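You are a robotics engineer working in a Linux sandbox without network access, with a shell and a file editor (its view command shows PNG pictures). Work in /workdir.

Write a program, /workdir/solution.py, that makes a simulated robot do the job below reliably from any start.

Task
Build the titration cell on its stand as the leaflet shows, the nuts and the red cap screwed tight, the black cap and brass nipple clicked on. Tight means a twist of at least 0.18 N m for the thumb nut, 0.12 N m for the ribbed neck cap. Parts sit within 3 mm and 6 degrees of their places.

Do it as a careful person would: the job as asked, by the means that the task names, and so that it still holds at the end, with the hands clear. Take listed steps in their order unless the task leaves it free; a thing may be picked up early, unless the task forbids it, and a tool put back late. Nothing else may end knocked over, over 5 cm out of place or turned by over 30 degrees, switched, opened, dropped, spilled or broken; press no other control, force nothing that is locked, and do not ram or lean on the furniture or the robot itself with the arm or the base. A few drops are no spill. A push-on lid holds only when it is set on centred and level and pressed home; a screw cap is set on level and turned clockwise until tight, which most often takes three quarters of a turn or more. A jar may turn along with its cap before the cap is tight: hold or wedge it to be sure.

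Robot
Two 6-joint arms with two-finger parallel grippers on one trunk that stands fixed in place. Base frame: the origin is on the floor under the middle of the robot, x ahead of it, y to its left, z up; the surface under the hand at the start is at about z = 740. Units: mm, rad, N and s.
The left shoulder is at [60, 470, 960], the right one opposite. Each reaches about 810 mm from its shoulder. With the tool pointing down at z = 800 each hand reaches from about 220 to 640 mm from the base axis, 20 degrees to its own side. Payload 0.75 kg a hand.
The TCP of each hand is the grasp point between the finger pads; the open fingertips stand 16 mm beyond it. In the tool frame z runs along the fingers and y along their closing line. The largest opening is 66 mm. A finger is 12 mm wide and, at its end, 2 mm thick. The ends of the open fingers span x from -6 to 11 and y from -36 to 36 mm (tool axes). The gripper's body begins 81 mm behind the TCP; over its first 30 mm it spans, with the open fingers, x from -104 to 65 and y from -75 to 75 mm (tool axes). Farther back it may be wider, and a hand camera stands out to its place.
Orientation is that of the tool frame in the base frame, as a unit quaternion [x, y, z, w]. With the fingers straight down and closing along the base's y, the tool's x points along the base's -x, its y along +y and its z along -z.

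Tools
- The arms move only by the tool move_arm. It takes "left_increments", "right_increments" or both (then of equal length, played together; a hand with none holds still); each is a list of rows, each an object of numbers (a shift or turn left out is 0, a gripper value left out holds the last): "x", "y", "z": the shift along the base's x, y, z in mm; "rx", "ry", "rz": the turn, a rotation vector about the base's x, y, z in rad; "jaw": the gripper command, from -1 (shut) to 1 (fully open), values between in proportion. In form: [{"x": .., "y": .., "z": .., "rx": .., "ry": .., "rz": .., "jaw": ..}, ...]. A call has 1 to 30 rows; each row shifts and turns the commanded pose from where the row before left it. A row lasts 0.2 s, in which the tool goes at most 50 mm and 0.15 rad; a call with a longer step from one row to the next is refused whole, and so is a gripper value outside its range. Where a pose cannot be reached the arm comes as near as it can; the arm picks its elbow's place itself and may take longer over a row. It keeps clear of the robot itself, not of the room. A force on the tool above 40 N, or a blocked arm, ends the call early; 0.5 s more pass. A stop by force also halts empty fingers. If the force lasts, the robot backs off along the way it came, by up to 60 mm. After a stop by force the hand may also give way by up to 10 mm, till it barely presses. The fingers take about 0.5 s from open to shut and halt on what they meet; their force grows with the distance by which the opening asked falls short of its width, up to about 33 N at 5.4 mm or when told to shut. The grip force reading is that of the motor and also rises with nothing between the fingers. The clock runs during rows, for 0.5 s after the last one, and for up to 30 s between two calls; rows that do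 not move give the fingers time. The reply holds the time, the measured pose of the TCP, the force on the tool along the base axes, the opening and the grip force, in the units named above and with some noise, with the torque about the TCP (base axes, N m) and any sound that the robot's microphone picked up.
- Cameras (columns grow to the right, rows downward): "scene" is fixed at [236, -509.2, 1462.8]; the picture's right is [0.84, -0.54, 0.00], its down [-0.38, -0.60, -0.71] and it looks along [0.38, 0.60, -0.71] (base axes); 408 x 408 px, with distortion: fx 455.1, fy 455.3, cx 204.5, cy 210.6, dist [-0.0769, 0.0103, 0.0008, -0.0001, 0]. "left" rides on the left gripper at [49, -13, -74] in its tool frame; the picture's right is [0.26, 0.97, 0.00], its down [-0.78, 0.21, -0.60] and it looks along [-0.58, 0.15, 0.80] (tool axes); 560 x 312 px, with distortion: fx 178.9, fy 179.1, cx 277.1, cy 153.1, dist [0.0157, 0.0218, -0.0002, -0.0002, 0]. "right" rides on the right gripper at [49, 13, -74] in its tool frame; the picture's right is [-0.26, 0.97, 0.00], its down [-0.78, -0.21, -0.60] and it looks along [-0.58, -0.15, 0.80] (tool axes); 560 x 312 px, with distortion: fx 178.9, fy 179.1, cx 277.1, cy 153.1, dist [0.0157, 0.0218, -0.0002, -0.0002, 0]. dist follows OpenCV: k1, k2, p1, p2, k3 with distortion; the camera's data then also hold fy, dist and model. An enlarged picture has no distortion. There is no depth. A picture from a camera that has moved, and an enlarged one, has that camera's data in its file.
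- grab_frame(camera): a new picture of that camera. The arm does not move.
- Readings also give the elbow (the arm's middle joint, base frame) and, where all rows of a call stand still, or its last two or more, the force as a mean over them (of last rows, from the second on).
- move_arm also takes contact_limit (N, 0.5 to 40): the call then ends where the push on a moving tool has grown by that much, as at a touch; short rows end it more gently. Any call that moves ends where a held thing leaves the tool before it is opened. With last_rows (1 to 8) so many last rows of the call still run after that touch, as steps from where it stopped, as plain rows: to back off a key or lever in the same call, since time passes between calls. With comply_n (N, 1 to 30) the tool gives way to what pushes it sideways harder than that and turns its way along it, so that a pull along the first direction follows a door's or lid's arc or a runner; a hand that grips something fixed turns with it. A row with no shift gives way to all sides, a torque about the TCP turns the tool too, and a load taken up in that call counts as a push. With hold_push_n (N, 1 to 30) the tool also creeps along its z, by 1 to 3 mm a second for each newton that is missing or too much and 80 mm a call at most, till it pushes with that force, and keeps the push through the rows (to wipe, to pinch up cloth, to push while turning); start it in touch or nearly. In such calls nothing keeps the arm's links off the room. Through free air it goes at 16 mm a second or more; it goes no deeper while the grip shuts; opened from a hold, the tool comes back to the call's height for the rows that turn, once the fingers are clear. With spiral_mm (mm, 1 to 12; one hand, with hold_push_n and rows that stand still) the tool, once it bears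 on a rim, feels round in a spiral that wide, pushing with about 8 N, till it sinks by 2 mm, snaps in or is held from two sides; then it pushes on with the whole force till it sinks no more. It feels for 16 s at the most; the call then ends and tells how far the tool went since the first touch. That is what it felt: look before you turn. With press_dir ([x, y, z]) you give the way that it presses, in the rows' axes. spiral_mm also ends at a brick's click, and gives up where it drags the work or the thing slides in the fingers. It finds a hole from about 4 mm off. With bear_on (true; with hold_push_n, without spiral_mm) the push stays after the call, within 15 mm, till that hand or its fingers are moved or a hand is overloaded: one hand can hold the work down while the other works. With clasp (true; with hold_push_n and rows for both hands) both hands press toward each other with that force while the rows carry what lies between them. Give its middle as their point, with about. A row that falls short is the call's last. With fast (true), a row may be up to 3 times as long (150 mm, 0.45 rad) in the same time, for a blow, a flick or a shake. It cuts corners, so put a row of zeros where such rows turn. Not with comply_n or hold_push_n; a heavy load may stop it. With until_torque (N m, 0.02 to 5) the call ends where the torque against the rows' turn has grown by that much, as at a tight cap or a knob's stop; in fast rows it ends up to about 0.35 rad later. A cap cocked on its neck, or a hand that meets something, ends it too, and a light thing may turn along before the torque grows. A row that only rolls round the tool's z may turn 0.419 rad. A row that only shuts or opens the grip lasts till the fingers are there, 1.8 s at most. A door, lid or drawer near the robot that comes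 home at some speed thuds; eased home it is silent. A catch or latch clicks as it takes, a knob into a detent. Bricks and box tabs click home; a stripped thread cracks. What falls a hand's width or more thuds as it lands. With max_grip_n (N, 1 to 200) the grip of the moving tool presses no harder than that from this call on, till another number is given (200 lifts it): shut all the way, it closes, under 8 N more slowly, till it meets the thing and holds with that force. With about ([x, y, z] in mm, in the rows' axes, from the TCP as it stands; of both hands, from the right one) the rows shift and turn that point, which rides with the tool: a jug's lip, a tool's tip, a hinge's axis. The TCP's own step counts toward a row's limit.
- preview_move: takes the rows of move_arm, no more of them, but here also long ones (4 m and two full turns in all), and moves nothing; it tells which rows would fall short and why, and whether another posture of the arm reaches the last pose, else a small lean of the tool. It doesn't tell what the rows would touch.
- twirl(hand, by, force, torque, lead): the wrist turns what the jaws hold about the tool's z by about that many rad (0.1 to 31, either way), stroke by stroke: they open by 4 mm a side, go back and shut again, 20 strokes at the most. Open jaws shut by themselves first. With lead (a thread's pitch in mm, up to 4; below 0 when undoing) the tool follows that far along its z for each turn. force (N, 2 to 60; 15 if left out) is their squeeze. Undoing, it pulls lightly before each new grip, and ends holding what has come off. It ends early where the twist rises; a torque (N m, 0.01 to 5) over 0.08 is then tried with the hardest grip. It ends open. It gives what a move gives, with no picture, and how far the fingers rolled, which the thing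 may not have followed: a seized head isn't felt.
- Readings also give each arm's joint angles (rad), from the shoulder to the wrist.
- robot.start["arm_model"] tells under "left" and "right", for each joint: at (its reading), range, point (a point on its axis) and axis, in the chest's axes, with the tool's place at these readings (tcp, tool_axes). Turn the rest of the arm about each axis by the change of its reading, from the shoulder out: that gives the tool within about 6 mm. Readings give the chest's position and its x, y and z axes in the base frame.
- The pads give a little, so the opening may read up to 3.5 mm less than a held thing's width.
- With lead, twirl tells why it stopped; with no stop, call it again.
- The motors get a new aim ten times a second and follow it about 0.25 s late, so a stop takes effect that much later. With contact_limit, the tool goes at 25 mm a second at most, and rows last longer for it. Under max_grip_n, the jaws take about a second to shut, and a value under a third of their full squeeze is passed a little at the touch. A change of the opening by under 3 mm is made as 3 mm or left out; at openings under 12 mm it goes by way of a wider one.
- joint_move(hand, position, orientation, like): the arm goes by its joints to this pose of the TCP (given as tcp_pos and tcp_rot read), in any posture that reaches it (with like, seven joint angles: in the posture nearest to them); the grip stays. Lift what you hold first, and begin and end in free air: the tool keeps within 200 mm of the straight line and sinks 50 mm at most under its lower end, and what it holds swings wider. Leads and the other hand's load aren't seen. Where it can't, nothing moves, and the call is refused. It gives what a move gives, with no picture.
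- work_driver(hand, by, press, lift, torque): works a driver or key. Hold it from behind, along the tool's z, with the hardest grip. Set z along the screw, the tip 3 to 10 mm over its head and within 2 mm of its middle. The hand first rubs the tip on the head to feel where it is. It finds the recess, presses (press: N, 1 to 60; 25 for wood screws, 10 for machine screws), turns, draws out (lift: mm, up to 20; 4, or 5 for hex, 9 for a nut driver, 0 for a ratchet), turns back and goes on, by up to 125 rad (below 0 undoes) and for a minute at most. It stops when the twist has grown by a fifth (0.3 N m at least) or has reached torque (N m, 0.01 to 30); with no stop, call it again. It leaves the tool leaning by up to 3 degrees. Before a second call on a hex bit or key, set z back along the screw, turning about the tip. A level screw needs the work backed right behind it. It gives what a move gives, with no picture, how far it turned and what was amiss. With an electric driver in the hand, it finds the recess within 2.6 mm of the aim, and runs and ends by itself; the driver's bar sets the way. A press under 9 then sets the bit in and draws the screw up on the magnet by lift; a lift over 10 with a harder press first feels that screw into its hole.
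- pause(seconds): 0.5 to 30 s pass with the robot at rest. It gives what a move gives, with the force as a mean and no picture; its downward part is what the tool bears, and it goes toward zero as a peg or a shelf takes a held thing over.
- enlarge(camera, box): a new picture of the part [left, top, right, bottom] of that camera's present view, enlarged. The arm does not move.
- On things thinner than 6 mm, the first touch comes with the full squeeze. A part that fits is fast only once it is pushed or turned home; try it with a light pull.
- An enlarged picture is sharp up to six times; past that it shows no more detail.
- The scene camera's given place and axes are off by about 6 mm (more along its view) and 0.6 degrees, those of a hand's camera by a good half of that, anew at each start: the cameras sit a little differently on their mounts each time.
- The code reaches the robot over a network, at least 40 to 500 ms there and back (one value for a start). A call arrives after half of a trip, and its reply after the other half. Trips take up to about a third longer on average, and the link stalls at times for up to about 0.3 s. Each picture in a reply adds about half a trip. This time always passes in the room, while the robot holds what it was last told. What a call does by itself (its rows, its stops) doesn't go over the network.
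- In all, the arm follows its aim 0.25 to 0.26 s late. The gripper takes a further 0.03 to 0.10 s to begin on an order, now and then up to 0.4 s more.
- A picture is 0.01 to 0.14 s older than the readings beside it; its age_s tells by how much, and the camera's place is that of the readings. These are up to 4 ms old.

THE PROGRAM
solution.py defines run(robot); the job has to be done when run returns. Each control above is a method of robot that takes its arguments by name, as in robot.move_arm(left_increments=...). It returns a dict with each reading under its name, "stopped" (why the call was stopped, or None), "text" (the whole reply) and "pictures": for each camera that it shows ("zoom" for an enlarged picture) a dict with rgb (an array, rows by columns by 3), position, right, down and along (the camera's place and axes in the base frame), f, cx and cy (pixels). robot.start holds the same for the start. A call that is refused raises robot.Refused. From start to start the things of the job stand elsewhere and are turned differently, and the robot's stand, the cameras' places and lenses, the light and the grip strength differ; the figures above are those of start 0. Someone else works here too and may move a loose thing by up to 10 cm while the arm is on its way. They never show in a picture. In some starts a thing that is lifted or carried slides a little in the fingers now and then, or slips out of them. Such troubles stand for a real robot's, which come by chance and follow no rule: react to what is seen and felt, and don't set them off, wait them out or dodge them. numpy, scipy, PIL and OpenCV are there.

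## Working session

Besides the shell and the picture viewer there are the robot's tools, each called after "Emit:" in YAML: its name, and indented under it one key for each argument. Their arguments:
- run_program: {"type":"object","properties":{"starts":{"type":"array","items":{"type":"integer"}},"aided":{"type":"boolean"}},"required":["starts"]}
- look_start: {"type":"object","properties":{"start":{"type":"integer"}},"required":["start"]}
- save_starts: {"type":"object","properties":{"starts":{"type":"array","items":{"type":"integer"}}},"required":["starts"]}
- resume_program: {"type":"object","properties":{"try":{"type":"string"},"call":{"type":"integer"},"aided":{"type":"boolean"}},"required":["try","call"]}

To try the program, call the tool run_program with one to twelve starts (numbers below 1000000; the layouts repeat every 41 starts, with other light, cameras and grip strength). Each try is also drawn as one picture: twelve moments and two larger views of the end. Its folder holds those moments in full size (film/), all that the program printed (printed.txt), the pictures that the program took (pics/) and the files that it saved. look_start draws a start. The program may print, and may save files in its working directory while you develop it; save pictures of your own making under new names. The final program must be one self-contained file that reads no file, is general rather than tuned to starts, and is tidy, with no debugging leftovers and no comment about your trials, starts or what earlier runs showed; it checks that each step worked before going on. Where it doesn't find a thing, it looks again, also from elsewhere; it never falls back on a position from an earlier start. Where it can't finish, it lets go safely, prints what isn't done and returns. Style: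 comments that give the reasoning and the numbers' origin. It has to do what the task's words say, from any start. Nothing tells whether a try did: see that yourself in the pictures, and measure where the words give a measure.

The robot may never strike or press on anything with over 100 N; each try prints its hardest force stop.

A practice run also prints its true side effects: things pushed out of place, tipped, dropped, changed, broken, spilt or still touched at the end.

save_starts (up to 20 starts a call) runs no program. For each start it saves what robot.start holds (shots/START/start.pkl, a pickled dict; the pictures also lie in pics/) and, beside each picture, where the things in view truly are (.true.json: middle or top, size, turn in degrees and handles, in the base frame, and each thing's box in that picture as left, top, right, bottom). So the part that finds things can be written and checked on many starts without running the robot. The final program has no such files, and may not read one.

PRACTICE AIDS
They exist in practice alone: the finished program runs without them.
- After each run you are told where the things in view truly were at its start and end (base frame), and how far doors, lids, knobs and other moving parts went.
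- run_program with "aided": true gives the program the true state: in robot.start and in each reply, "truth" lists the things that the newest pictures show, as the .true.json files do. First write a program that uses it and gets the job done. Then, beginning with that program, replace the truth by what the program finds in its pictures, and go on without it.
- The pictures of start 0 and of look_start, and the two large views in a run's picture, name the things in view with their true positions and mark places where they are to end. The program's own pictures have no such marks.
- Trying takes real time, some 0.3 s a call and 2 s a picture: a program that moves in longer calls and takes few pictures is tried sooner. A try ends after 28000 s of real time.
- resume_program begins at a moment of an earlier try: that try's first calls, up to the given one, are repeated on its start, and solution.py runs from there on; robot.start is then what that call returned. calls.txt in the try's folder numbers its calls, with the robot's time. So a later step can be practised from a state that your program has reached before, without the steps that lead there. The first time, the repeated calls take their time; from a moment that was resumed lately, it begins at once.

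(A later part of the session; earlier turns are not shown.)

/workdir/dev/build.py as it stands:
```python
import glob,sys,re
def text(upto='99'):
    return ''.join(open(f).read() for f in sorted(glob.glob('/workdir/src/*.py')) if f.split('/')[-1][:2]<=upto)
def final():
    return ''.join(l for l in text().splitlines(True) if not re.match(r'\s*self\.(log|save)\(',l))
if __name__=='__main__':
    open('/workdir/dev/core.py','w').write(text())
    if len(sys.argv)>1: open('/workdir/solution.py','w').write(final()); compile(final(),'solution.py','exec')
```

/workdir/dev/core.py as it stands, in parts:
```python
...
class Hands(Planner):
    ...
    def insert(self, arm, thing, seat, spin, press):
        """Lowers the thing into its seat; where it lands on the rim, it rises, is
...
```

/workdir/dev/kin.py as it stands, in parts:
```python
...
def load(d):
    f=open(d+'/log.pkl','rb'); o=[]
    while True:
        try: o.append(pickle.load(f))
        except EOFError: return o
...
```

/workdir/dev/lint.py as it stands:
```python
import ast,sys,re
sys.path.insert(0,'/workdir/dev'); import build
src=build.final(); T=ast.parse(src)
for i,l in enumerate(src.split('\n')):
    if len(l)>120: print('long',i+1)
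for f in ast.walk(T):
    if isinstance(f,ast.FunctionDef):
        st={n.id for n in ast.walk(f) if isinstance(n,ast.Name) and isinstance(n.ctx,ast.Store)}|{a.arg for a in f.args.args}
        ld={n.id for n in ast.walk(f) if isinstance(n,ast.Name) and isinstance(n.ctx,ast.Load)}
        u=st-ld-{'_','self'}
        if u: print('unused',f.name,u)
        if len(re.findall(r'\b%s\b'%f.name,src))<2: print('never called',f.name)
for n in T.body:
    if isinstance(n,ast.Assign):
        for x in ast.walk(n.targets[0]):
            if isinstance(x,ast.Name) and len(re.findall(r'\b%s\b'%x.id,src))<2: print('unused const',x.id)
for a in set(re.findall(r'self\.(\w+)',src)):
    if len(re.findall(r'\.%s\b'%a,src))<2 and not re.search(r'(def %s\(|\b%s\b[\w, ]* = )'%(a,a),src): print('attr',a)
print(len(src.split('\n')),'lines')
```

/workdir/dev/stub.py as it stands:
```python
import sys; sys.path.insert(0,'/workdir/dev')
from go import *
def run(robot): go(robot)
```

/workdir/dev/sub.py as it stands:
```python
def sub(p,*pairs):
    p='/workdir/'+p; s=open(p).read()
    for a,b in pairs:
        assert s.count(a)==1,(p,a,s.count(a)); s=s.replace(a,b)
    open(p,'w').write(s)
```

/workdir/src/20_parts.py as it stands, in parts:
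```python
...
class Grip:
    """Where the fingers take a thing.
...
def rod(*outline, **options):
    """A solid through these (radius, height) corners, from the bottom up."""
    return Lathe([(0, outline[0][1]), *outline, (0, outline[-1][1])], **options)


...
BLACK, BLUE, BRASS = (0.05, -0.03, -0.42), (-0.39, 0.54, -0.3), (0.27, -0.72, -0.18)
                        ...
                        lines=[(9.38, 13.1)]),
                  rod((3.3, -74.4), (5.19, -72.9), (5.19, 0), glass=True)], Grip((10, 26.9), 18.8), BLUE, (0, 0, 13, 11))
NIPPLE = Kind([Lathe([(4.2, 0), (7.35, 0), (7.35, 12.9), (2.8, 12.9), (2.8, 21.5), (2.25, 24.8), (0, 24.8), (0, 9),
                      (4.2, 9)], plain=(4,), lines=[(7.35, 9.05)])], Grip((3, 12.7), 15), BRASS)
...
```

View /tmp/m.png

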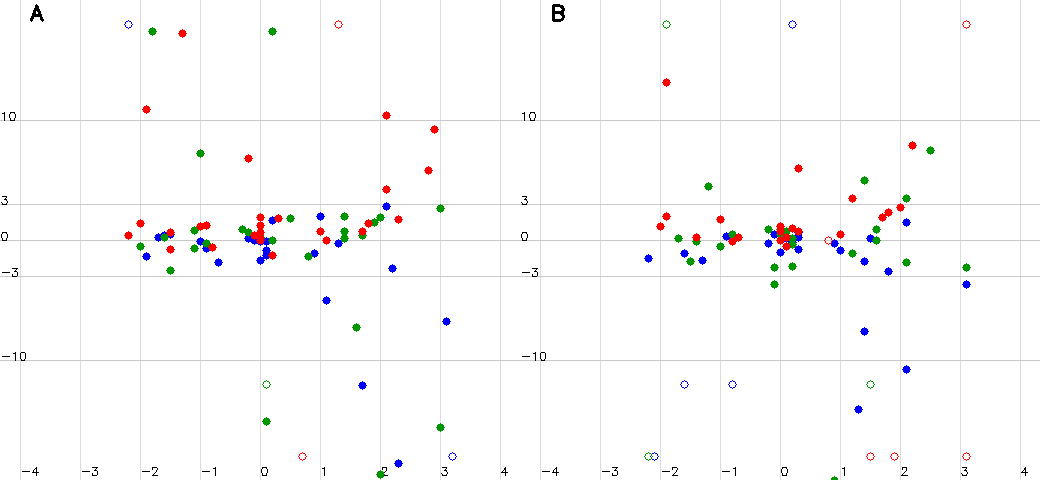

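```bash
cd /workdir; python3 - <<'E'
import sys; sys.path.insert(0,'dev')
from sub import sub
sub('src/20_parts.py',
("""                  rod((3.3, -74.4), (5.19, -72.9), (5.19, 0), glass=True)], Grip((10, 26.9), 18.8), BLUE, (0, 0, 13, 11))""",
"""                  rod((3.3, -74.4), (5.19, -72.9), (5.19, 0), glass=True)],
                 Grip((10, 26.9), 18.8), BLUE, (0, 0, 13, 11))"""))
E
python3 dev/build.py x; python3 dev/lint.py; python3 dev/build.py; cp dev/stub.py solution.py
```

```text
2256 lines
```

Emit:
run_program:
  starts: [20,21,22,23,24,25,26,27,28,29]

```text
start 20: the program ran to its end; ended at 1627 s after 1071 calls; force stops 0; side effects: none; picture: runs/076_start20/film.png
truly, at the start (base frame, mm): cell stand middle [463.0, 87.0, 813.0], turned -66.0 degrees; cell cup middle [619.0, 177.0, 777.0], turned -116.0 degrees; cell gasket middle [426.0, 238.0, 745.0], turned -90.0 degrees; cell head middle [431.0, 405.0, 754.0], turned -102.0 degrees; spacer middle [546.0, -122.0, 784.0], turned -116.0 degrees; spacer middle [522.0, -171.0, 784.0], turned -116.0 degrees; small stir bar middle [498.0, -220.0, 756.0], turned -116.0 degrees; joint sleeve middle [497.0, -97.0, 754.0], turned -116.0 degrees; joint sleeve middle [473.0, -147.0, 754.0], turned -116.0 degrees; joint sleeve middle [448.0, -196.0, 754.0], turned -116.0 degrees; septum plug middle [424.0, -245.0, 751.0], turned -116.0 degrees; generator electrode middle [659.0, -161.0, 806.0], turned -98.0 degrees; indicator electrode middle [644.0, -260.0, 810.0], turned -98.0 degrees; gas inlet middle [666.0, -111.0, 807.0], turned -98.0 degrees; bead tube middle [652.0, -210.0, 848.0], turned -98.0 degrees; vent stopper middle [473.0, -270.0, 754.0], turned -116.0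 degrees
truly, at the end (base frame, mm): cell stand middle [365.0, -8.0, 813.0], turned -63.0 degrees; cell cup middle [366.0, -8.0, 817.0], turned -149.0 degrees; cell gasket middle [365.0, -9.0, 854.0], turned -144.0 degrees; cell head middle [365.0, -8.0, 873.0], turned -63.0 degrees; spacer middle [341.0, 41.0, 820.0], turned -96.0 degrees; spacer middle [390.0, -57.0, 820.0], turned -103.0 degrees; small stir bar middle [367.0, -9.0, 788.0], turned -152.0 degrees; joint sleeve middle [387.0, -16.0, 872.0], turned -114.0 degrees; joint sleeve middle [343.0, -1.0, 872.0], turned -39.0 degrees; septum plug middle [357.0, -31.0, 886.0], turned -91.0 degrees; generator electrode middle [373.0, 14.0, 859.0], turned -69.0 degrees; indicator electrode middle [388.0, -16.0, 862.0], turned -65.0 degrees; gas inlet middle [343.0, -1.0, 859.0], turned -30.0 degrees; bead tube middle [373.0, 14.0, 928.0], turned -65.0 degrees; vent stopper middle [373.0, 14.0, 959.0], turned -45.0 degrees; thumb nut middle [340.0, 41.0, 881.0], turned -130.0 degrees
ALL DONE []

start 21: the program ran to its end; ended at 1588 s after 1050 calls; force stops 0; side effects: none; picture: runs/076_start21/film.png
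truly, at the start (base frame, mm): cell stand middle [501.0, 83.0, 813.0], turned -75.0 degrees; cell cup middle [664.0, 143.0, 777.0], turned -104.0 degrees; cell gasket middle [463.0, 234.0, 745.0], turned -96.0 degrees; cell head middle [352.0, 299.0, 754.0], turned -80.0 degrees; spacer middle [524.0, -85.0, 784.0], turned -108.0 degrees; spacer middle [507.0, -137.0, 784.0], turned -108.0 degrees; small stir bar middle [490.0, -189.0, 756.0], turned -108.0 degrees; joint sleeve middle [471.0, -68.0, 754.0], turned -108.0 degrees; joint sleeve middle [455.0, -120.0, 754.0], turned -108.0 degrees; joint sleeve middle [438.0, -172.0, 754.0], turned -108.0 degrees; septum plug middle [421.0, -224.0, 751.0], turned -108.0 degrees; generator electrode middle [657.0, -50.0, 806.0], turned -89.0 degrees; indicator electrode middle [659.0, -150.0, 810.0], turned -89.0 degrees; gas inlet middle [656.0, 0.0, 807.0], turned -89.0 degrees; bead tube middle [658.0, -100.0, 848.0], turned -89.0 degrees; vent stopper middle [473.0, -241.0, 754.0], turned -108.0 degrees
truly, at the end (base frame, mm): cell stand middle [379.0, 87.0, 813.0], turned -79.0 degrees; cell cup middle [380.0, 88.0, 817.0], turned -82.0 degrees; cell gasket middle [380.0, 87.0, 854.0], turned -116.0 degrees; cell head middle [379.0, 88.0, 873.0], turned -79.0 degrees; spacer middle [369.0, 141.0, 820.0], turned -45.0 degrees; spacer middle [390.0, 34.0, 820.0], turned -89.0 degrees; small stir bar middle [381.0, 88.0, 788.0], turned 13.0 degrees; joint sleeve middle [399.0, 75.0, 872.0], turned -154.0 degrees; joint sleeve middle [393.0, 108.0, 872.0], turned -127.0 degrees; joint sleeve middle [360.0, 101.0, 872.0], turned -94.0 degrees; septum plug middle [366.0, 69.0, 886.0], turned -136.0 degrees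; generator electrode middle [393.0, 108.0, 859.0], turned -73.0 degrees; indicator electrode middle [399.0, 75.0, 862.0], turned -82.0 degrees; gas inlet middle [361.0, 101.0, 859.0], turned -115.0 degrees; bead tube middle [393.0, 108.0, 928.0], turned -61.0 degrees; vent stopper middle [393.0, 108.0, 959.0], turned -132.0 degrees
ALL DONE []

start 22: the program ran to its end; ended at 1677 s after 1101 calls; force stops 0; side effects: none; picture: runs/076_start22/film.png
truly, at the start (base frame, mm): cell stand middle [449.0, 61.0, 813.0], turned -95.0 degrees; cell cup middle [640.0, 166.0, 777.0], turned -98.0 degrees; cell gasket middle [417.0, 233.0, 745.0], turned -58.0 degrees; cell head middle [439.0, 381.0, 754.0], turned -108.0 degrees; spacer middle [499.0, -70.0, 784.0], turned -76.0 degrees; spacer middle [512.0, -123.0, 784.0], turned -76.0 degrees; small stir bar middle [525.0, -177.0, 756.0], turned -76.0 degrees; joint sleeve middle [446.0, -83.0, 754.0], turned -76.0 degrees; joint sleeve middle [459.0, -136.0, 754.0], turned -76.0 degrees; joint sleeve middle [472.0, -190.0, 754.0], turned -76.0 degrees; septum plug middle [485.0, -243.0, 751.0], turned -76.0 degrees; generator electrode middle [638.0, -58.0, 806.0], turned -74.0 degrees; indicator electrode middle [665.0, -154.0, 810.0], turned -74.0 degrees; gas inlet middle [624.0, -10.0, 807.0], turned -74.0 degrees; bead tube middle [651.0, -106.0, 848.0], turned -74.0 degrees; vent stopper middle [538.0, -230.0, 754.0], turned -76.0 degrees
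truly, at the end (base frame, mm): cell stand middle [404.0, 92.0, 813.0], turned -113.0 degrees; cell cup middle [404.0, 91.0, 817.0], turned -94.0 degrees; cell gasket middle [405.0, 91.0, 854.0], turned -78.0 degrees; cell head middle [404.0, 91.0, 873.0], turned -114.0 degrees; spacer middle [426.0, 142.0, 820.0], turned -113.0 degrees; spacer middle [382.0, 41.0, 820.0], turned -88.0 degrees; small stir bar middle [405.0, 92.0, 788.0], turned 157.0 degrees; joint sleeve middle [413.0, 70.0, 872.0], turned -40.0 degrees; joint sleeve middle [426.0, 100.0, 872.0], turned -129.0 degrees; joint sleeve middle [396.0, 112.0, 872.0], turned -99.0 degrees; septum plug middle [382.0, 83.0, 886.0], turned -105.0 degrees; generator electrode middle [426.0, 101.0, 859.0], turned -30.0 degrees; indicator electrode middle [413.0, 70.0, 862.0], turned -32.0 degrees; gas inlet middle [395.0, 112.0, 859.0], turned -134.0 degrees; bead tube middle [426.0, 101.0, 928.0], turned -48.0 degrees; vent stopper middle [426.0, 101.0, 959.0], turned -85.0 degrees
ALL DONE []

start 23: the program ran to its end; ended at 1635 s after 1087 calls; force stops 0; side effects: none; picture: runs/076_start23/film.png
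truly, at the start (base frame, mm): cell stand middle [497.0, 63.0, 813.0], turned -92.0 degrees; cell cup middle [616.0, 243.0, 777.0], turned -82.0 degrees; cell gasket middle [350.0, 160.0, 745.0], turned -119.0 degrees; cell head middle [416.0, 412.0, 754.0], turned -98.0 degrees; spacer middle [446.0, -118.0, 784.0], turned -117.0 degrees; spacer middle [420.0, -167.0, 784.0], turned -117.0 degrees; small stir bar middle [395.0, -215.0, 756.0], turned -117.0 degrees; joint sleeve middle [397.0, -92.0, 754.0], turned -117.0 degrees; joint sleeve middle [371.0, -141.0, 754.0], turned -117.0 degrees; joint sleeve middle [346.0, -190.0, 754.0], turned -117.0 degrees; septum plug middle [321.0, -239.0, 751.0], turned -117.0 degrees; generator electrode middle [594.0, -171.0, 806.0], turned -79.0 degrees; indicator electrode middle [614.0, -269.0, 810.0], turned -79.0 degrees; gas inlet middle [584.0, -122.0, 807.0], turned -79.0 degrees; bead tube middle [604.0, -220.0, 848.0], turned -79.0 degrees; vent stopper middle [370.0, -264.0, 754.0], turned -117.0 degrees
truly, at the end (base frame, mm): cell stand middle [402.0, 104.0, 813.0], turned -102.0 degrees; cell cup middle [402.0, 104.0, 817.0], turned -95.0 degrees; cell gasket middle [402.0, 104.0, 854.0], turned -121.0 degrees; cell head middle [402.0, 104.0, 873.0], turned -102.0 degrees; spacer middle [414.0, 157.0, 820.0], turned -142.0 degrees; spacer middle [391.0, 50.0, 820.0], turned -60.0 degrees; small stir bar middle [403.0, 103.0, 788.0], turned 164.0 degrees; joint sleeve middle [415.0, 84.0, 872.0], turned -86.0 degrees; joint sleeve middle [422.0, 117.0, 872.0], turned -117.0 degrees; joint sleeve middle [389.0, 123.0, 872.0], turned -27.0 degrees; septum plug middle [382.0, 91.0, 886.0], turned -22.0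 degrees; generator electrode middle [422.0, 117.0, 859.0], turned -11.0 degrees; indicator electrode middle [415.0, 83.0, 862.0], turned -57.0 degrees; gas inlet middle [390.0, 123.0, 859.0], turned -75.0 degrees; bead tube middle [422.0, 117.0, 928.0], turned -86.0 degrees; vent stopper middle [422.0, 117.0, 959.0], turned -18.0 degrees
ALL DONE []

start 24: the program ran to its end; ended at 1735 s after 1047 calls; force stops 0; side effects: none; picture: runs/076_start24/film.png
truly, at the start (base frame, mm): cell stand middle [513.0, 61.0, 813.0], turned -107.0 degrees; cell cup middle [633.0, 229.0, 777.0], turned -65.0 degrees; cell gasket middle [429.0, 252.0, 745.0], turned -96.0 degrees; cell head middle [453.0, 398.0, 754.0], turned -93.0 degrees; spacer middle [496.0, -119.0, 784.0], turned -113.0 degrees; spacer middle [475.0, -169.0, 784.0], turned -113.0 degrees; small stir bar middle [453.0, -220.0, 756.0], turned -113.0 degrees; joint sleeve middle [445.0, -97.0, 754.0], turned -113.0 degrees; joint sleeve middle [424.0, -148.0, 754.0], turned -113.0 degrees; joint sleeve middle [403.0, -199.0, 754.0], turned -113.0 degrees; septum plug middle [381.0, -249.0, 751.0], turned -113.0 degrees; generator electrode middle [629.0, -139.0, 806.0], turned -111.0 degrees; indicator electrode middle [592.0, -232.0, 810.0], turned -111.0 degrees; gas inlet middle [647.0, -93.0, 807.0], turned -111.0 degrees; bead tube middle [610.0, -186.0, 848.0], turned -111.0 degrees; vent stopper middle [432.0, -271.0, 754.0], turned -113.0 degrees
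truly, at the end (base frame, mm): cell stand middle [410.0, 94.0, 813.0], turned -110.0 degrees; cell cup middle [410.0, 93.0, 817.0], turned -50.0 degrees; cell gasket middle [410.0, 92.0, 854.0], turned -112.0 degrees; cell head middle [410.0, 93.0, 873.0], turned -110.0 degrees; spacer middle [391.0, 43.0, 820.0], turned -135.0 degrees; small stir bar middle [410.0, 92.0, 788.0], turned -19.0 degrees; joint sleeve middle [420.0, 72.0, 872.0], turned -65.0 degrees; joint sleeve middle [432.0, 103.0, 872.0], turned -158.0 degrees; joint sleeve middle [401.0, 113.0, 872.0], turned -134.0 degrees; septum plug middle [389.0, 83.0, 886.0], turned -144.0 degrees; generator electrode middle [432.0, 103.0, 859.0], turned -33.0 degrees; indicator electrode middle [421.0, 71.0, 862.0], turned -88.0 degrees; gas inlet middle [401.0, 113.0, 859.0], turned -96.0 degrees; bead tube middle [433.0, 103.0, 928.0], turned -110.0 degrees; vent stopper middle [433.0, 102.0, 959.0], turned -138.0 degrees; thumb nut middle [429.0, 145.0, 881.0], turned 179.0 degrees
ALL DONE []

start 25: the program ran to its end; ended at 1678 s after 1131 calls; force stops 0; side effects: none; picture: runs/076_start25/film.png
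truly, at the start (base frame, mm): cell stand middle [470.0, 53.0, 813.0], turned -97.0 degrees; cell cup middle [653.0, 246.0, 777.0], turned -102.0 degrees; cell gasket middle [432.0, 249.0, 745.0], turned -79.0 degrees; cell head middle [478.0, 388.0, 754.0], turned -74.0 degrees; spacer middle [525.0, -104.0, 784.0], turned -91.0 degrees; spacer middle [523.0, -159.0, 784.0], turned -91.0 degrees; small stir bar middle [522.0, -214.0, 756.0], turned -91.0 degrees; joint sleeve middle [470.0, -103.0, 754.0], turned -91.0 degrees; joint sleeve middle [468.0, -158.0, 754.0], turned -91.0 degrees; joint sleeve middle [467.0, -213.0, 754.0], turned -91.0 degrees; septum plug middle [466.0, -268.0, 751.0], turned -91.0 degrees; generator electrode middle [650.0, -8.0, 806.0], turned -97.0 degrees; indicator electrode middle [638.0, -107.0, 810.0], turned -97.0 degrees; gas inlet middle [656.0, 42.0, 807.0], turned -97.0 degrees; bead tube middle [644.0, -57.0, 848.0], turned -97.0 degrees; vent stopper middle [521.0, -269.0, 754.0], turned -91.0 degrees
truly, at the end (base frame, mm): cell stand middle [379.0, 35.0, 813.0], turned -100.0 degrees; cell cup middle [380.0, 36.0, 817.0], turned -136.0 degrees; cell gasket middle [380.0, 36.0, 854.0], turned -105.0 degrees; cell head middle [380.0, 36.0, 873.0], turned -100.0 degrees; spacer middle [369.0, -18.0, 820.0], turned -81.0 degrees; joint sleeve middle [400.0, 50.0, 872.0], turned -53.0 degrees; joint sleeve middle [367.0, 55.0, 872.0], turned -9.0 degrees; septum plug middle [361.0, 23.0, 886.0], turned -64.0 degrees; generator electrode middle [400.0, 50.0, 859.0], turned -149.0 degrees; gas inlet middle [367.0, 55.0, 859.0], turned -130.0 degrees; bead tube middle [400.0, 50.0, 928.0], turned -91.0 degrees;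 vent stopper middle [400.0, 50.0, 959.0], turned -1.0 degrees; thumb nut middle [389.0, 90.0, 881.0], turned -148.0 degrees; thumb nut middle [370.0, -19.0, 881.0], turned -136.0 degrees; ribbed neck cap middle [361.0, 23.0, 887.0], turned -109.0 degrees; contact cap middle [393.0, 17.0, 915.0], turned -147.0 degrees
ALL DONE ['the stir bar is not seen within 3 mm and 6 degrees of its place in the cup']

start 26: the program ran to its end; ended at 1653 s after 1062 calls; force stops 0; side effects: none; picture: runs/076_start26/film.png
truly, at the start (base frame, mm): cell stand middle [520.0, 58.0, 813.0], turned -81.0 degrees; cell cup middle [654.0, 202.0, 777.0], turned -107.0 degrees; cell gasket middle [414.0, 209.0, 745.0], turned -98.0 degrees; cell head middle [437.0, 407.0, 754.0], turned -109.0 degrees; spacer middle [513.0, -91.0, 784.0], turned -77.0 degrees; spacer middle [525.0, -145.0, 784.0], turned -77.0 degrees; small stir bar middle [537.0, -198.0, 756.0], turned -77.0 degrees; joint sleeve middle [459.0, -103.0, 754.0], turned -77.0 degrees; joint sleeve middle [471.0, -157.0, 754.0], turned -77.0 degrees; joint sleeve middle [483.0, -210.0, 754.0], turned -77.0 degrees; septum plug middle [495.0, -264.0, 751.0], turned -77.0 degrees; generator electrode middle [639.0, -163.0, 806.0], turned -81.0 degrees; indicator electrode middle [655.0, -262.0, 810.0], turned -81.0 degrees; gas inlet middle [631.0, -113.0, 807.0], turned -81.0 degrees; bead tube middle [647.0, -212.0, 848.0], turned -81.0 degrees; vent stopper middle [549.0, -252.0, 754.0], turned -77.0 degrees
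truly, at the end (base frame, mm): cell stand middle [359.0, 19.0, 813.0], turned -81.0 degrees; cell cup middle [360.0, 19.0, 817.0], turned -149.0 degrees; cell gasket middle [361.0, 19.0, 854.0], turned -120.0 degrees; cell head middle [360.0, 20.0, 873.0], turned -81.0 degrees; spacer middle [368.0, -35.0, 820.0], turned -59.0 degrees; joint sleeve middle [378.0, 6.0, 872.0], turned -96.0 degrees; joint sleeve middle [374.0, 38.0, 872.0], turned -57.0 degrees; joint sleeve middle [341.0, 33.0, 872.0], turned -18.0 degrees; septum plug middle [346.0, 1.0, 886.0], turned -46.0 degrees; generator electrode middle [374.0, 38.0, 859.0], turned -51.0 degrees; indicator electrode middle [378.0, 6.0, 862.0], turned -47.0 degrees; gas inlet middle [341.0, 33.0, 859.0], turned -41.0 degrees; bead tube middle [374.0, 38.0, 928.0], turned -46.0 degrees; vent stopper middle [374.0, 38.0, 959.0], turned -83.0 degrees; thumb nut middle [368.0, -35.0, 881.0], turned 124.0 degrees; thumb nut middle [351.0, 74.0, 881.0], turned 168.0 degrees
ALL DONE []

start 27: the program ran to its end; ended at 1936 s after 1088 calls; force stops 0; side effects: none; picture: runs/076_start27/film.png
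truly, at the start (base frame, mm): cell stand middle [501.0, 75.0, 813.0], turned -81.0 degrees; cell cup middle [638.0, 260.0, 777.0], turned -103.0 degrees; cell gasket middle [404.0, 235.0, 745.0], turned -91.0 degrees; cell head middle [465.0, 368.0, 754.0], turned -126.0 degrees; spacer middle [395.0, -59.0, 784.0], turned -58.0 degrees; spacer middle [425.0, -105.0, 784.0], turned -58.0 degrees; small stir bar middle [455.0, -151.0, 756.0], turned -58.0 degrees; joint sleeve middle [349.0, -88.0, 754.0], turned -58.0 degrees; joint sleeve middle [379.0, -135.0, 754.0], turned -58.0 degrees; joint sleeve middle [408.0, -181.0, 754.0], turned -58.0 degrees; septum plug middle [438.0, -227.0, 751.0], turned -58.0 degrees; generator electrode middle [615.0, -155.0, 806.0], turned -101.0 degrees; indicator electrode middle [596.0, -253.0, 810.0], turned -101.0 degrees; gas inlet middle [624.0, -106.0, 807.0], turned -101.0 degrees; bead tube middle [605.0, -204.0, 848.0], turned -101.0 degrees; vent stopper middle [484.0, -198.0, 754.0], turned -58.0 degrees
truly, at the end (base frame, mm): cell stand middle [394.0, 96.0, 813.0], turned -87.0 degrees; cell cup middle [395.0, 95.0, 817.0], turned -173.0 degrees; cell gasket middle [396.0, 96.0, 854.0], turned -106.0 degrees; cell head middle [394.0, 95.0, 873.0], turned -87.0 degrees; spacer middle [392.0, 150.0, 820.0], turned -44.0 degrees; spacer middle [397.0, 41.0, 820.0], turned -85.0 degrees; joint sleeve middle [412.0, 79.0, 872.0], turned -12.0 degrees; joint sleeve middle [409.0, 112.0, 872.0], turned -72.0 degrees; joint sleeve middle [377.0, 111.0, 872.0], turned -72.0 degrees; septum plug middle [378.0, 77.0, 886.0], turned -85.0 degrees; generator electrode middle [410.0, 111.0, 859.0], turned -47.0 degrees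; indicator electrode middle [412.0, 78.0, 862.0], turned -146.0 degrees; gas inlet middle [377.0, 111.0, 859.0], turned -75.0 degrees; bead tube middle [409.0, 111.0, 928.0], turned -109.0 degrees; vent stopper middle [409.0, 112.0, 959.0], turned -87.0 degrees; thumb nut middle [392.0, 150.0, 881.0], turned -137.0 degrees
ALL DONE []

start 28: the program ran to its end; ended at 1672 s after 1084 calls; force stops 0; side effects: none; picture: runs/076_start28/film.png
truly, at the start (base frame, mm): cell stand middle [497.0, 84.0, 813.0], turned -108.0 degrees; cell cup middle [604.0, 238.0, 777.0], turned -94.0 degrees; cell gasket middle [392.0, 235.0, 745.0], turned -94.0 degrees; cell head middle [484.0, 396.0, 754.0], turned -73.0 degrees; spacer middle [469.0, -107.0, 784.0], turned -128.0 degrees; spacer middle [435.0, -151.0, 784.0], turned -128.0 degrees; small stir bar middle [402.0, -194.0, 756.0], turned -128.0 degrees; joint sleeve middle [425.0, -74.0, 754.0], turned -128.0 degrees; joint sleeve middle [392.0, -117.0, 754.0], turned -128.0 degrees; joint sleeve middle [358.0, -161.0, 754.0], turned -128.0 degrees; septum plug middle [325.0, -204.0, 751.0], turned -128.0 degrees; generator electrode middle [573.0, -104.0, 806.0], turned -89.0 degrees; indicator electrode middle [575.0, -204.0, 810.0], turned -89.0 degrees; gas inlet middle [572.0, -54.0, 807.0], turned -89.0 degrees; bead tube middle [574.0, -154.0, 848.0], turned -89.0 degrees; vent stopper middle [368.0, -238.0, 754.0], turned -128.0 degrees
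truly, at the end (base frame, mm): cell stand middle [404.0, 84.0, 813.0], turned -109.0 degrees; cell cup middle [404.0, 84.0, 817.0], turned -78.0 degrees; cell gasket middle [404.0, 84.0, 854.0], turned -106.0 degrees; cell head middle [404.0, 84.0, 873.0], turned -110.0 degrees; spacer middle [422.0, 135.0, 820.0], turned -64.0 degrees; spacer middle [386.0, 32.0, 820.0], turned -124.0 degrees; small stir bar middle [406.0, 84.0, 788.0], turned -22.0 degrees; joint sleeve middle [415.0, 63.0, 872.0], turned -99.0 degrees; joint sleeve middle [426.0, 94.0, 872.0], turned -125.0 degrees; joint sleeve middle [394.0, 104.0, 872.0], turned -153.0 degrees; generator electrode middle [426.0, 94.0, 859.0], turned -44.0 degrees; indicator electrode middle [415.0, 63.0, 862.0], turned -61.0 degrees; gas inlet middle [394.0, 104.0, 859.0], turned -141.0 degrees; bead tube middle [426.0, 94.0, 928.0], turned -103.0 degrees; vent stopper middle [426.0, 94.0, 959.0], turned -164.0 degrees; thumb nut middle [422.0, 136.0, 881.0], turned -177.0 degrees
ALL DONE []

start 29: the program ran to its end; ended at 1754 s after 1086 calls; force stops 0; side effects: none; picture: runs/076_start29/film.png
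truly, at the start (base frame, mm): cell stand middle [476.0, 85.0, 813.0], turned -97.0 degrees; cell cup middle [637.0, 257.0, 777.0], turned -100.0 degrees; cell gasket middle [518.0, 226.0, 745.0], turned -90.0 degrees; cell head middle [414.0, 386.0, 754.0], turned -92.0 degrees; spacer middle [476.0, -86.0, 784.0], turned -84.0 degrees; spacer middle [482.0, -141.0, 784.0], turned -84.0 degrees; small stir bar middle [488.0, -195.0, 756.0], turned -84.0 degrees; joint sleeve middle [421.0, -92.0, 754.0], turned -84.0 degrees; joint sleeve middle [427.0, -147.0, 754.0], turned -84.0 degrees; joint sleeve middle [433.0, -201.0, 754.0], turned -84.0 degrees; septum plug middle [439.0, -256.0, 751.0], turned -84.0 degrees; generator electrode middle [620.0, -148.0, 806.0], turned -107.0 degrees; indicator electrode middle [591.0, -244.0, 810.0], turned -107.0 degrees; gas inlet middle [635.0, -100.0, 807.0], turned -107.0 degrees; bead tube middle [605.0, -196.0, 848.0], turned -107.0 degrees; vent stopper middle [494.0, -250.0, 754.0], turned -84.0 degrees
truly, at the end (base frame, mm): cell stand middle [410.0, 104.0, 813.0], turned -101.0 degrees; cell cup middle [411.0, 103.0, 817.0], turned -97.0 degrees; cell gasket middle [411.0, 102.0, 854.0], turned -105.0 degrees; cell head middle [411.0, 103.0, 873.0], turned -102.0 degrees; spacer middle [422.0, 157.0, 820.0], turned -110.0 degrees; spacer middle [400.0, 50.0, 820.0], turned -90.0 degrees; small stir bar middle [410.0, 103.0, 788.0], turned 169.0 degrees; joint sleeve middle [424.0, 84.0, 872.0], turned -177.0 degrees; joint sleeve middle [430.0, 116.0, 872.0], turned -34.0 degrees; joint sleeve middle [398.0, 123.0, 872.0], turned 6.0 degrees; septum plug middle [391.0, 90.0, 886.0], turned 1.0 degrees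; generator electrode middle [430.0, 117.0, 859.0], turned -39.0 degrees; indicator electrode middle [424.0, 83.0, 862.0], turned 6.0 degrees; gas inlet middle [398.0, 123.0, 859.0], turned -79.0 degrees; bead tube middle [430.0, 117.0, 928.0], turned -34.0 degrees; vent stopper middle [430.0, 117.0, 959.0], turned 1.0 degrees
ALL DONE []
```

```bash
cd /workdir; python3 dev/sm.py 076 | cut -c1-700; python3 dev/rel.py 076 | tr '\n' ' ' | sed 's/==/\n/g'; grep -A8 "bar at" runs/076_start25/log.txt | cut -c1-150
```

```text
076_start20 stand@110(36) 84 TEXT stopped in row 21 (left hand): the arm was blocked; the comman; 85 LOST stand the left arm was stopped on its way | stir_bar@282(59) plan stir bar (1,right,57) (1,right,90); bar True [0.5 1.4 0. ] -0.05 | gasket@322(40) 285 LOST gasket it is not where it was | first_nut@464(100) T0.36/9 | second_nut@591(127) T0.38/9 | red_cap@689(68) T0.30/2
076_start21 stir_bar@266(58) plan stir bar (-1,right,46) (2,left,90); bar True [-0.1  1.   0. ] -0.77 | first_nut@431(100) T0.41/7 | second_nut@538(107) T0.43/7 | red_cap@652(74) T0.28/3 | gas_inlet@878(37) plan gas inlet (-2,left,57)
076_start22 stir_bar@257(58) plan stir bar (0,right,57) (2,left,90); bar True [-0.6  0.5  0. ] 0.04 | first_nut@429(109) T0.44/9 | second_nut@534(105) T0.43/10 | red_cap@655(76) T0.42/2 | first_sleeve@700(45) plan first sleeve (-2,left,28) | third_sleeve@798(67) | nipple@987(79)
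076_start23 stir_bar@296(62) plan stir bar (0,right,57) (2,left,90); bar True [0.4 1.  0. ] 0.61 | first_nut@471(111) T0.37/11 | second_nut@582(111) T0.38/11 | red_cap@703(75) T0.33/8
076_start24 stir_bar@264(58) plan stir bar (-1,right,57) (2,left,90); bar True [1.8 0.  0. ] -0.37 | first_nut@449(120) T0.44/14 | second_nut@569(120) 452 LOST second nut it is not where it was; T0.41/14 | red_cap@678(66) T0.41/2 | first_sleeve@713(35) plan first sleeve (-3,left,35)
076_start25 stir_bar@261(56) plan stir bar (-2,right,46) (1,left,90); bar True [-3.8 13.6  0. ] 18.21 | first_nut@429(102) T0.37/8 | second_nut@536(107) T0.37/10 | septum@594(58) 586 LOST septum it is not in its place | red_cap@681(87) T0.40/9 | first_sleeve@735(54) | third_sleeve@854(76) | generator@891(37) plan generator (-5,left,57) (-6,left,57) (5,left,41)
076_start26 cup@216(43) 177 LOST cup it is not where it was | stir_bar@268(52) plan stir bar (0,right,57) (-3,right,90); plan stir bar (-2,right,90); bar True [-0.1  0.5  0. ] 0.27 | first_nut@431(102) T0.37/11 | second_nut@571(140) T0.38/14 | red_cap@673(74) T0.32/8
076_start27 stir_bar@264(58) plan stir bar (-3,right,57) (2,left,90); bar True [-0.5  0.1  0. ] -0.42 | first_nut@468(134) T0.40/17 | second_nut@567(99) T0.35/8 | red_cap@684(71) T0.38/2
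076_start28 stir_bar@265(57) plan stir bar (0,right,57) (2,left,90); bar True [-1.1  1.7  0. ] -0.51 | first_nut@449(115) T0.41/12 | second_nut@572(123) T0.38/16 | red_cap@690(76) T0.30/8
076_start29 stir_bar@299(92) plan stir bar (-1,right,57) (2,left,90); plan stir bar (-7,left,90) (5,left,110) (2,left,90); bar True [ 0.2 -0.3  0. ] 0.44 | first_nut@467(106) T0.37/13 | second_nut@566(99) T0.40/10 | red_cap@663(64) T0.25/2 | indicator@875(76)

 spacer 107    ok 20 14:20 
 cup 12    ok 10 11:4 12:6 
 gasket 9.5    ok 10 5:2 6:2 7:4 8:2 
 head 27.4    ok 10 13:1 14:9    retry 2 0:2 
 nut 13.4    ok 20 5:13 6:7    retry 4 1:3 2:1 
 septum 9.6    ok 9 6:1 8:4 9:4    retry 10 -1:1 0:2 1:1 2:6    lost 1 9.7(076_25@582) 
 red cap 16    ok 10 4:1 10:2 11:7 
 sleeve 12.5    ok 30 7:1 9:1 10:4 11:7 12:17    retry 13 0:4 1:6 2:3 
 generator 74    ok 10 14:10    retry 1 1:1 
 indicator 72    ok 10 14:10    retry 2 -4:1 2:1 
 gas inlet 74    ok 10 14:10 
 nipple 8    ok 10 6:10    retry 4 0:1 1:3 
 black cap 8    ok 10 6:9 7:1    retry 1 1:1 
 bead tube 11    ok 10 8:1 9:1 10:6 11:2    retry 1 -1:1 
 stopper 10    ok 10 7:1 8:1 9:8    retry 2 -1:1 0:1 255 bar at [ 0.2  0.  43.6] [ 1.1 -1.2  1.8]
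261.110 left stir bar 0.43 0.69 [ 73 622] d [14.   0.7  0.1] [-0.  -0.1 18.2] 1.09s
261 SEATED bar True [-3.8 13.6  0. ] 18.21
261 SAVED stir_bar call 261
261 plan gasket (10, 'left', 0)
264.111 left gasket 0.62 [189] d [-0.1 -0.2  0.3] [-0. -0.  0.] 0.09s
266.112 left gasket 0.64 [184] d [-0.1  0.3  0.2] [-0. -0.  0.] 0.10s
267    sink 12.0 [-0.9 -0.4 -0.6] [-4.3  2.1  2.4]
268    sink 7.0 [ 1.4 -1.4  0.4] [0.6 0.  2.4]
```

```bash
cd /workdir; awk '$1+0>=74 && $1+0<=90' runs/076_start20/log.txt | cut -c1-260 | grep -v "blob\|settle\|^[0-9]*\.[0-9]* " | head -40; cd dev; python3 - <<'E'
import kin,numpy as np
L={c[0]:c for c in kin.load('/workdir/runs/076_start20')}
for n in range(80,87):
    c=L[n]; r=c[3]; k=[x for x in c[2] if 'incr' in x]
    print(n,c[1],k and (k[0],len(c[2][k[0]])),r.get('time_s'),r.get('left_tcp_pos'),r.get('left_joint angles'),r.get('left_ft_force'),r.get('right_tcp_pos'),r.get('stopped'))
print(L[84][3]['text'][:700])
E
grep -l "blocked" ../runs/0[5-7]*/log.txt
```

```text
74   near cup 0.65 [614.1 182.3 740. ]
74 find cup 0.65 [614.1 182.3 740. ]
74 SAVED survey call 74
74 workplace 2.48 [459.   90.3 740. ] [380.   0. 740.] []
79    sink 12.0 [0.8 0.4 0.5] [ 0.9 -1.5  1.9]
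80    sink 7.0 [0.6 0.6 0.4] [-4.4  5.4  0.9]
81    sink 3.0 [ 0.9 -0.4 -0. ] [ 1.9 -2.   1.7]
83 grasped stand 8.10 7.30 [-0.2  0.9 -1. ] [-2.8  3.9  2. ]
83    drag 9 [-77.9 -91.4   0. ] [-2.8  3.9  2. ]
84 TEXT stops so far: 1
84 TEXT stopped in row 21 (left hand): the arm was blocked; the commanded pose is now the measured one
85 TEXT stops so far: 1
85 LOST stand the left arm was stopped on its way
86 TEXT stops so far: 1
87 TEXT stops so far: 1
88 TEXT stops so far: 1
90 TEXT stops so far: 1
80 move_arm ('left_increments', 1) 155.4 [441.8, 57.4, 806.8] [0.819, 0.883, 0.0, 1.021, 0.014, 1.192, 0.045] [-4.4, 5.4, 0.9] [325.0, -332.4, 1017.3] None
81 move_arm ('left_increments', 1) 156.2 [442.2, 56.4, 802.4] [0.82, 0.892, 0.0, 1.021, 0.017, 1.182, 0.044] [1.9, -2.0, 1.7] [325.0, -332.5, 1017.3] None
82 move_arm ('left_increments', 1) 157.0 [440.9, 57.4, 798.4] [0.82, 0.897, 0.0, 1.023, 0.017, 1.183, 0.045] [-3.4, 2.8, 1.7] [324.9, -332.5, 1017.3] None
83 move_arm ('left_increments', 2) 158.1 [441.1, 57.7, 798.2] [0.82, 0.897, 0.0, 1.021, 0.014, 1.183, 0.038] [-3.0, 5.7, 2.7] [324.9, -332.6, 1017.3] None
84 move_arm ('left_increments', 21) 163.1 [407.6, 1.4, 800.4] [0.923, 1.0, 0.0, 0.815, 0.026, 1.29, 0.255] [0.0, -2.0, 1.3] [324.7, -332.9, 1017.5] stopped in row 21 (left hand): the arm was blocked; the commanded pose is now the measured one
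85 joint_move [] 163.9 [407.5, 1.3, 800.4] [0.923, 1.0, 0.0, 0.815, 0.028, 1.29, 0.255] [-2.8, 5.6, -1.3] [324.8, -332.8, 1017.5] None
86 move_arm ('left_increments', 2) 165.1 [406.5, 0.9, 800.3] [0.925, 1.0, 0.0, 0.813, 0.028, 1.292, 0.255] [-3.5, 4.2, 0.6] [324.9, -332.8, 1017.6] None
time_s: 163.1
left_tcp_pos: [407.6, 1.4, 800.4]
left_tcp_rot: [0.325, 0.945, -0.022, 0.009]
left_ft_force: [0.0, -2.0, 1.3]
left_torque: [0.25, -0.17, 0.01]
left_finger_gap: 7.8
left_grip_force: 33.0
left_joint angles: [0.923, 1.0, 0.0, 0.815, 0.026, 1.29, 0.255]
left_elbow: [232.0, 243.0, 1072.0]
right_tcp_pos: [324.7, -332.9, 1017.5]
right_tcp_rot: [-0.216, 0.972, 0.039, 0.081]
right_ft_force: [-0.5, 0.2, -0.3]
right_torque: [0.02, -0.02, -0.01]
right_finger_gap: 66.0
right_grip_force: 0.0
right_joint angles: [0.452, -0.304, 0.0, 2.042, 0.04, 1.227, 0.003]
right_elbow: [30.0, -483.9, 1264.1]
left joints allow a turn about the tool's z of: [3.316, -2.793]
chest position: [-0.1, -0.3, 959.9]
../runs/064_start135/log.txt
../runs/076_start20/log.txt
```

```bash
cd /workdir; cat src/60_bench.py
```

```text
# ----------------------------------------------------------------------------
# The bench: what stands where, how a hand gets somewhere, where to look from.
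# ----------------------------------------------------------------------------

# The play of a part in a pocket or a hole.
SLOT_SPREAD = [0.6, 0.6, 0.2, 0.015, 0.015, 0]


def compose(a, b):
    return a[0] + a[1] @ b[0], a[1] @ b[1]


def inverse(a):
    return -a[0] @ a[1], a[1].T


def raised(pose, height):
    return pose[0] + height * EZ, pose[1]


def backed(pose, length):
    """A hand drawn back along its fingers."""
    return pose[0] - length * pose[1][:, 2], pose[1]


class Seat:
    """Where a part belongs, on another or (with no base) on the bench, and how far
    above that it comes free. keyed: it may not be turned about the vertical.
    play: by how much the fingers open there."""

    def __init__(self, base, at, entry, R=np.eye(3), keyed=False, play=8.0):
        self.base, self.at, self.entry, self.R = base, np.array(at, float), entry, R
        self.keyed, self.play = keyed, play

    def pose(self, spin=0.0):
        p, R = self.base.pose() if self.base else (np.zeros(3), np.eye(3))
        return p + R @ self.at, rz(bearing(R[:, 0]) + spin) @ self.R


class Room:
    """What one hand, and what it carries, has to keep clear of. alone: for planning a
    place of work, which the other arm will leave.  berth: more room round all things."""
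    # The robot keeps its arms apart, and off its trunk (which ends at x = 160), by
    # their readings; these may be 25 mm off.
    ARMS_APART, TRUNK = 25, 170

    def __init__(self, bench, arm, skip=(), also=(), alone=False, berth=0):
        self.arm, self.berth, self.trunk = arm, berth, self.TRUNK + 15 * alone
        things = [t for t in bench.things if t not in skip]
        self.standing = [t.body() for t in things if not t.rides_on(arm)]
        self.other = [] if alone else arm.other.bodies() + list(also)
        self.cargo = [t.kind.skin @ t.R.T + t.p for t in things if t.parent is arm]

    def left(self, q, gap=None, far=25.0):
        """The clearance at these joint readings, if it is under `far`."""
        arm, aside = self.arm, EY * (self.arm.gap if gap is None else gap) / 2
        p, R = arm.pose(q)
        P = np.vstack([FINGER_SKIN + aside, FINGER_SKIN * [1, -1, 1] - aside, PALM_SKIN, *self.cargo]) @ R.T + p
        forearm = np.linspace(*arm.chain(arm.bent(q))[3][2:4], 8)
        far = min(far, P[:, 2].min() - TABLE, P[:, 0].min() - self.trunk)
        for bodies, extra in ((self.standing, self.berth), (self.other, self.ARMS_APART)):
            for body in bodies:
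                if norm(body.middle - p) < body.size + 280:
                    far = body.clearance(P, far + extra) - extra
                if body.corners[:, 2].max() > forearm[:, 2].min() - 100:
                    far = body.clearance(forearm, far + extra + LINK.radius) - extra - LINK.radius
        return far


class Bench:
    def __init__(self, robot):
        self.robot, self.belief = robot, Belief()
        self.named, self.things = {}, []      # all things, and those whose place is known
        self.left, self.right = self.arms = [Arm(robot, self.belief, side) for side in ("left", "right")]
        self.left.other, self.right.other = self.right, self.left
        self.scene = Camera(robot, self.belief, "scene", self.arms)
        for arm in self.arms:
            arm.camera = Camera(robot, self.belief, arm.side, self.arms, arm)
            arm.anchor()

    def add(self, name, kind, home=None):
        """A thing in its pocket or hole, or else about the middle of the bench."""
        thing = self.named[name] = Thing(self.belief, name, kind, home)
        thing.put(*((home.base, home.at) if home else (None, (480, 50, TABLE))), np.eye(3), SLOT_SPREAD)
        return thing

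    def family(self, thing):
        return [t for t in self.named.values() if t.rides_on(thing)]

    # --- moving ---

    def rest(self, arm):
        """High up at its own side, clear of the other arm's work."""
        return arm.solve(np.array([330, -arm.sign * 330, 1020.0]), tool(arm.sign * 0.5, 0.2))

    def shaft(self, arm, room, q):
        """Ways straight up from a posture, by rising height, that are no tighter than it."""
        ways, start, spare = [[q]], arm.pose(q), room.left(q)
        least = min(max(spare - 2.5, min(spare - 1, -1.5)), 12)
        for height in (30, 60, 100, 150, 210):
            last = arm.pose(ways[-1][-1])
            # Where the arm is too short to rise straight, the hand draws back as it rises.
            for back in (0, 20, 50):
                goal = last[0] + back * unit(arm.shoulder - last[0]) * [1, 1, 0]
                leg = arm.line(last, (np.r_[goal[:2], start[0][2] + height], start[1]), 12)
                if leg and min(room.left(s) for s in leg) > least:
                    ways.append(ways[-1] + leg)
                    break
            else:
                break
        return ways

    def back_out(self, arm, room):
        """A short move out of a tight place, in the direction that gains the most room."""
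        p, R = arm.pose()
        legs = [arm.line((p, R), (p + 25 * unit(way), R), 6)
                for way in itertools.product((0, -1, 1), (0, -1, 1), (1, 0)) if any(way)]
        if any(legs) and room.left(arm.q) < 12:
            arm.follow(max(filter(None, legs), key=lambda leg: np.mean([room.left(q) for q in leg])), learn=0)

    def go(self, arm, goal, jaw=None):
        """Up as far as need be, across with 18 mm to spare, and down to the goal."""
        if goal is None:
            raise Hitch("the %s hand cannot reach its goal" % arm.side)
        room, best = Room(self, arm), (2.0, None)
        gap = max(arm.gap, jaw or 0)

        def routes():
            yield [arm.q], [], [goal]
            ups, downs = self.shaft(arm, room, arm.q), self.shaft(arm, room, goal)
            pairs = sorted(itertools.product(ups, downs), key=lambda pair: len(pair[0]) + len(pair[1]))
            yield from ((up, [], down) for up, down in pairs[1:])
            yield from ((up, [self.rest(arm)], down) for up, down in pairs)

        for up, via, down in routes():
            stops, spare = [up[-1], *via, down[-1]], 18.0
            across = [q for a, b in zip(stops, stops[1:]) for q in arm.joint_path(a, b, 25)]
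            for q in [up[-1], *across[::-1]]:
                spare = room.left(q, gap, spare)
                if spare <= best[0]:
                    break
            else:
                best = spare, (up, across, down)
                if spare >= 18:
                    break
        if best[1] is None:
            self.back_out(arm, room)
            raise Hitch("the %s arm has no free way" % arm.side)
        up, across, down = best[1]
        if len(up) > 1:
            arm.follow(up[1:], learn=0)
        arm.follow(arm.eased(across), jaw=jaw)
        if len(down) > 1:
            arm.follow(arm.eased(down[-2::-1]))

    def park(self, arm):
        if abs(arm.q - self.rest(arm)).max() > 0.1:
            self.go(arm, self.rest(arm))

    # --- looking ---

    def blockers(self, view, skip=()):
        return view.hands + [t.body() for t in self.things if t not in skip]

    def vantage(self, arm, target, bodies, radius, unlike=(), also=(), near=190):
        """Goes where its camera sees most of the bodies within `radius` of the
        target, from a side unlike the given sight lines. False if nowhere."""
        room, camera, options = Room(self, arm, also=also), arm.camera, []
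        jaw = None if arm.held else OPENING
        blockers = [b for b in room.standing + room.other[:5] if norm(b.middle - target) < b.size + 250]
        sight = camera.R @ SIGHT
        for swung, tilt, distance in itertools.product(
                (0, -0.35, 0.35, -0.7, 0.7), (0.2, 0.45, 0.7, 0.9, 1.1), (near, near + 45, near + 100)):
            R = tool(bearing(target - arm.shoulder) + swung, tilt)
            q = arm.solve(target - R @ (camera.p + sight * distance), R)
            if q is not None:
                novelty = min([norm(np.cross(R @ sight, unit(line))) for line in unlike] + [0.9])
                worth = novelty * np.sin(1.2 * tilt + 0.6) * (near / distance) ** 0.5 - 0.02 * arm.strain(q)
                options.append((worth - 0.03 * abs(q - arm.q).max(), q, target - R @ sight * distance))
        best, best_q = 0.0, None
        for worth, q, eye in sorted(options, key=lambda option: -option[0]):
            if worth > best and room.left(q, jaw) >= 22:
                share = 1.0
                for body in bodies:
                    P, _, N = body.edges(eye, 2 + radius / 10)
                    P = (P + 0.05 * N + 0.8 * unit(eye - P))[norm(P - target) < radius]
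                    P = P[~body.hides(eye, P)]
                    count = len(P)
                    for blocker in blockers:
                        P = P[~blocker.hides(eye, P)]
                    share *= (len(P) + 1) / (count + 1)
                if worth * share > best:
                    best, best_q = worth * share, q
        if best_q is not None:
            self.go(arm, best_q, jaw)
        return best_q is not None

    def fit(self, view, *things, judged=1, least=0.4):
        """Lays the things on the view. True, and learnt from, if the first so many
        show edges along at least this share of their outline."""
        view.refresh()
        fit = Fit(view, things, self.blockers(view, things)).run()
        count = fit.count[:judged]
        good = count.sum() >= 12 and fit.support[:judged] @ count > least * count.sum()
        if good:
            fit.accept()
        return good

    def try_out(self, view, thing, guesses, spread):
        """Fits a thing from the best of some guesses (parent, p, R). True if it is there."""
        def merit(guess):
            thing.put(*guess, spread)
            fit = Fit(view, [thing], self.blockers(view, [thing])).run(2)
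            # By chance, an outline lies on some edge along about a third of its length.
            return (fit.support[0] - 0.35) * fit.count[0]

        view.refresh()
        thing.put(*max(guesses, key=merit), spread)
        return self.fit(view, thing, least=0.48)
```

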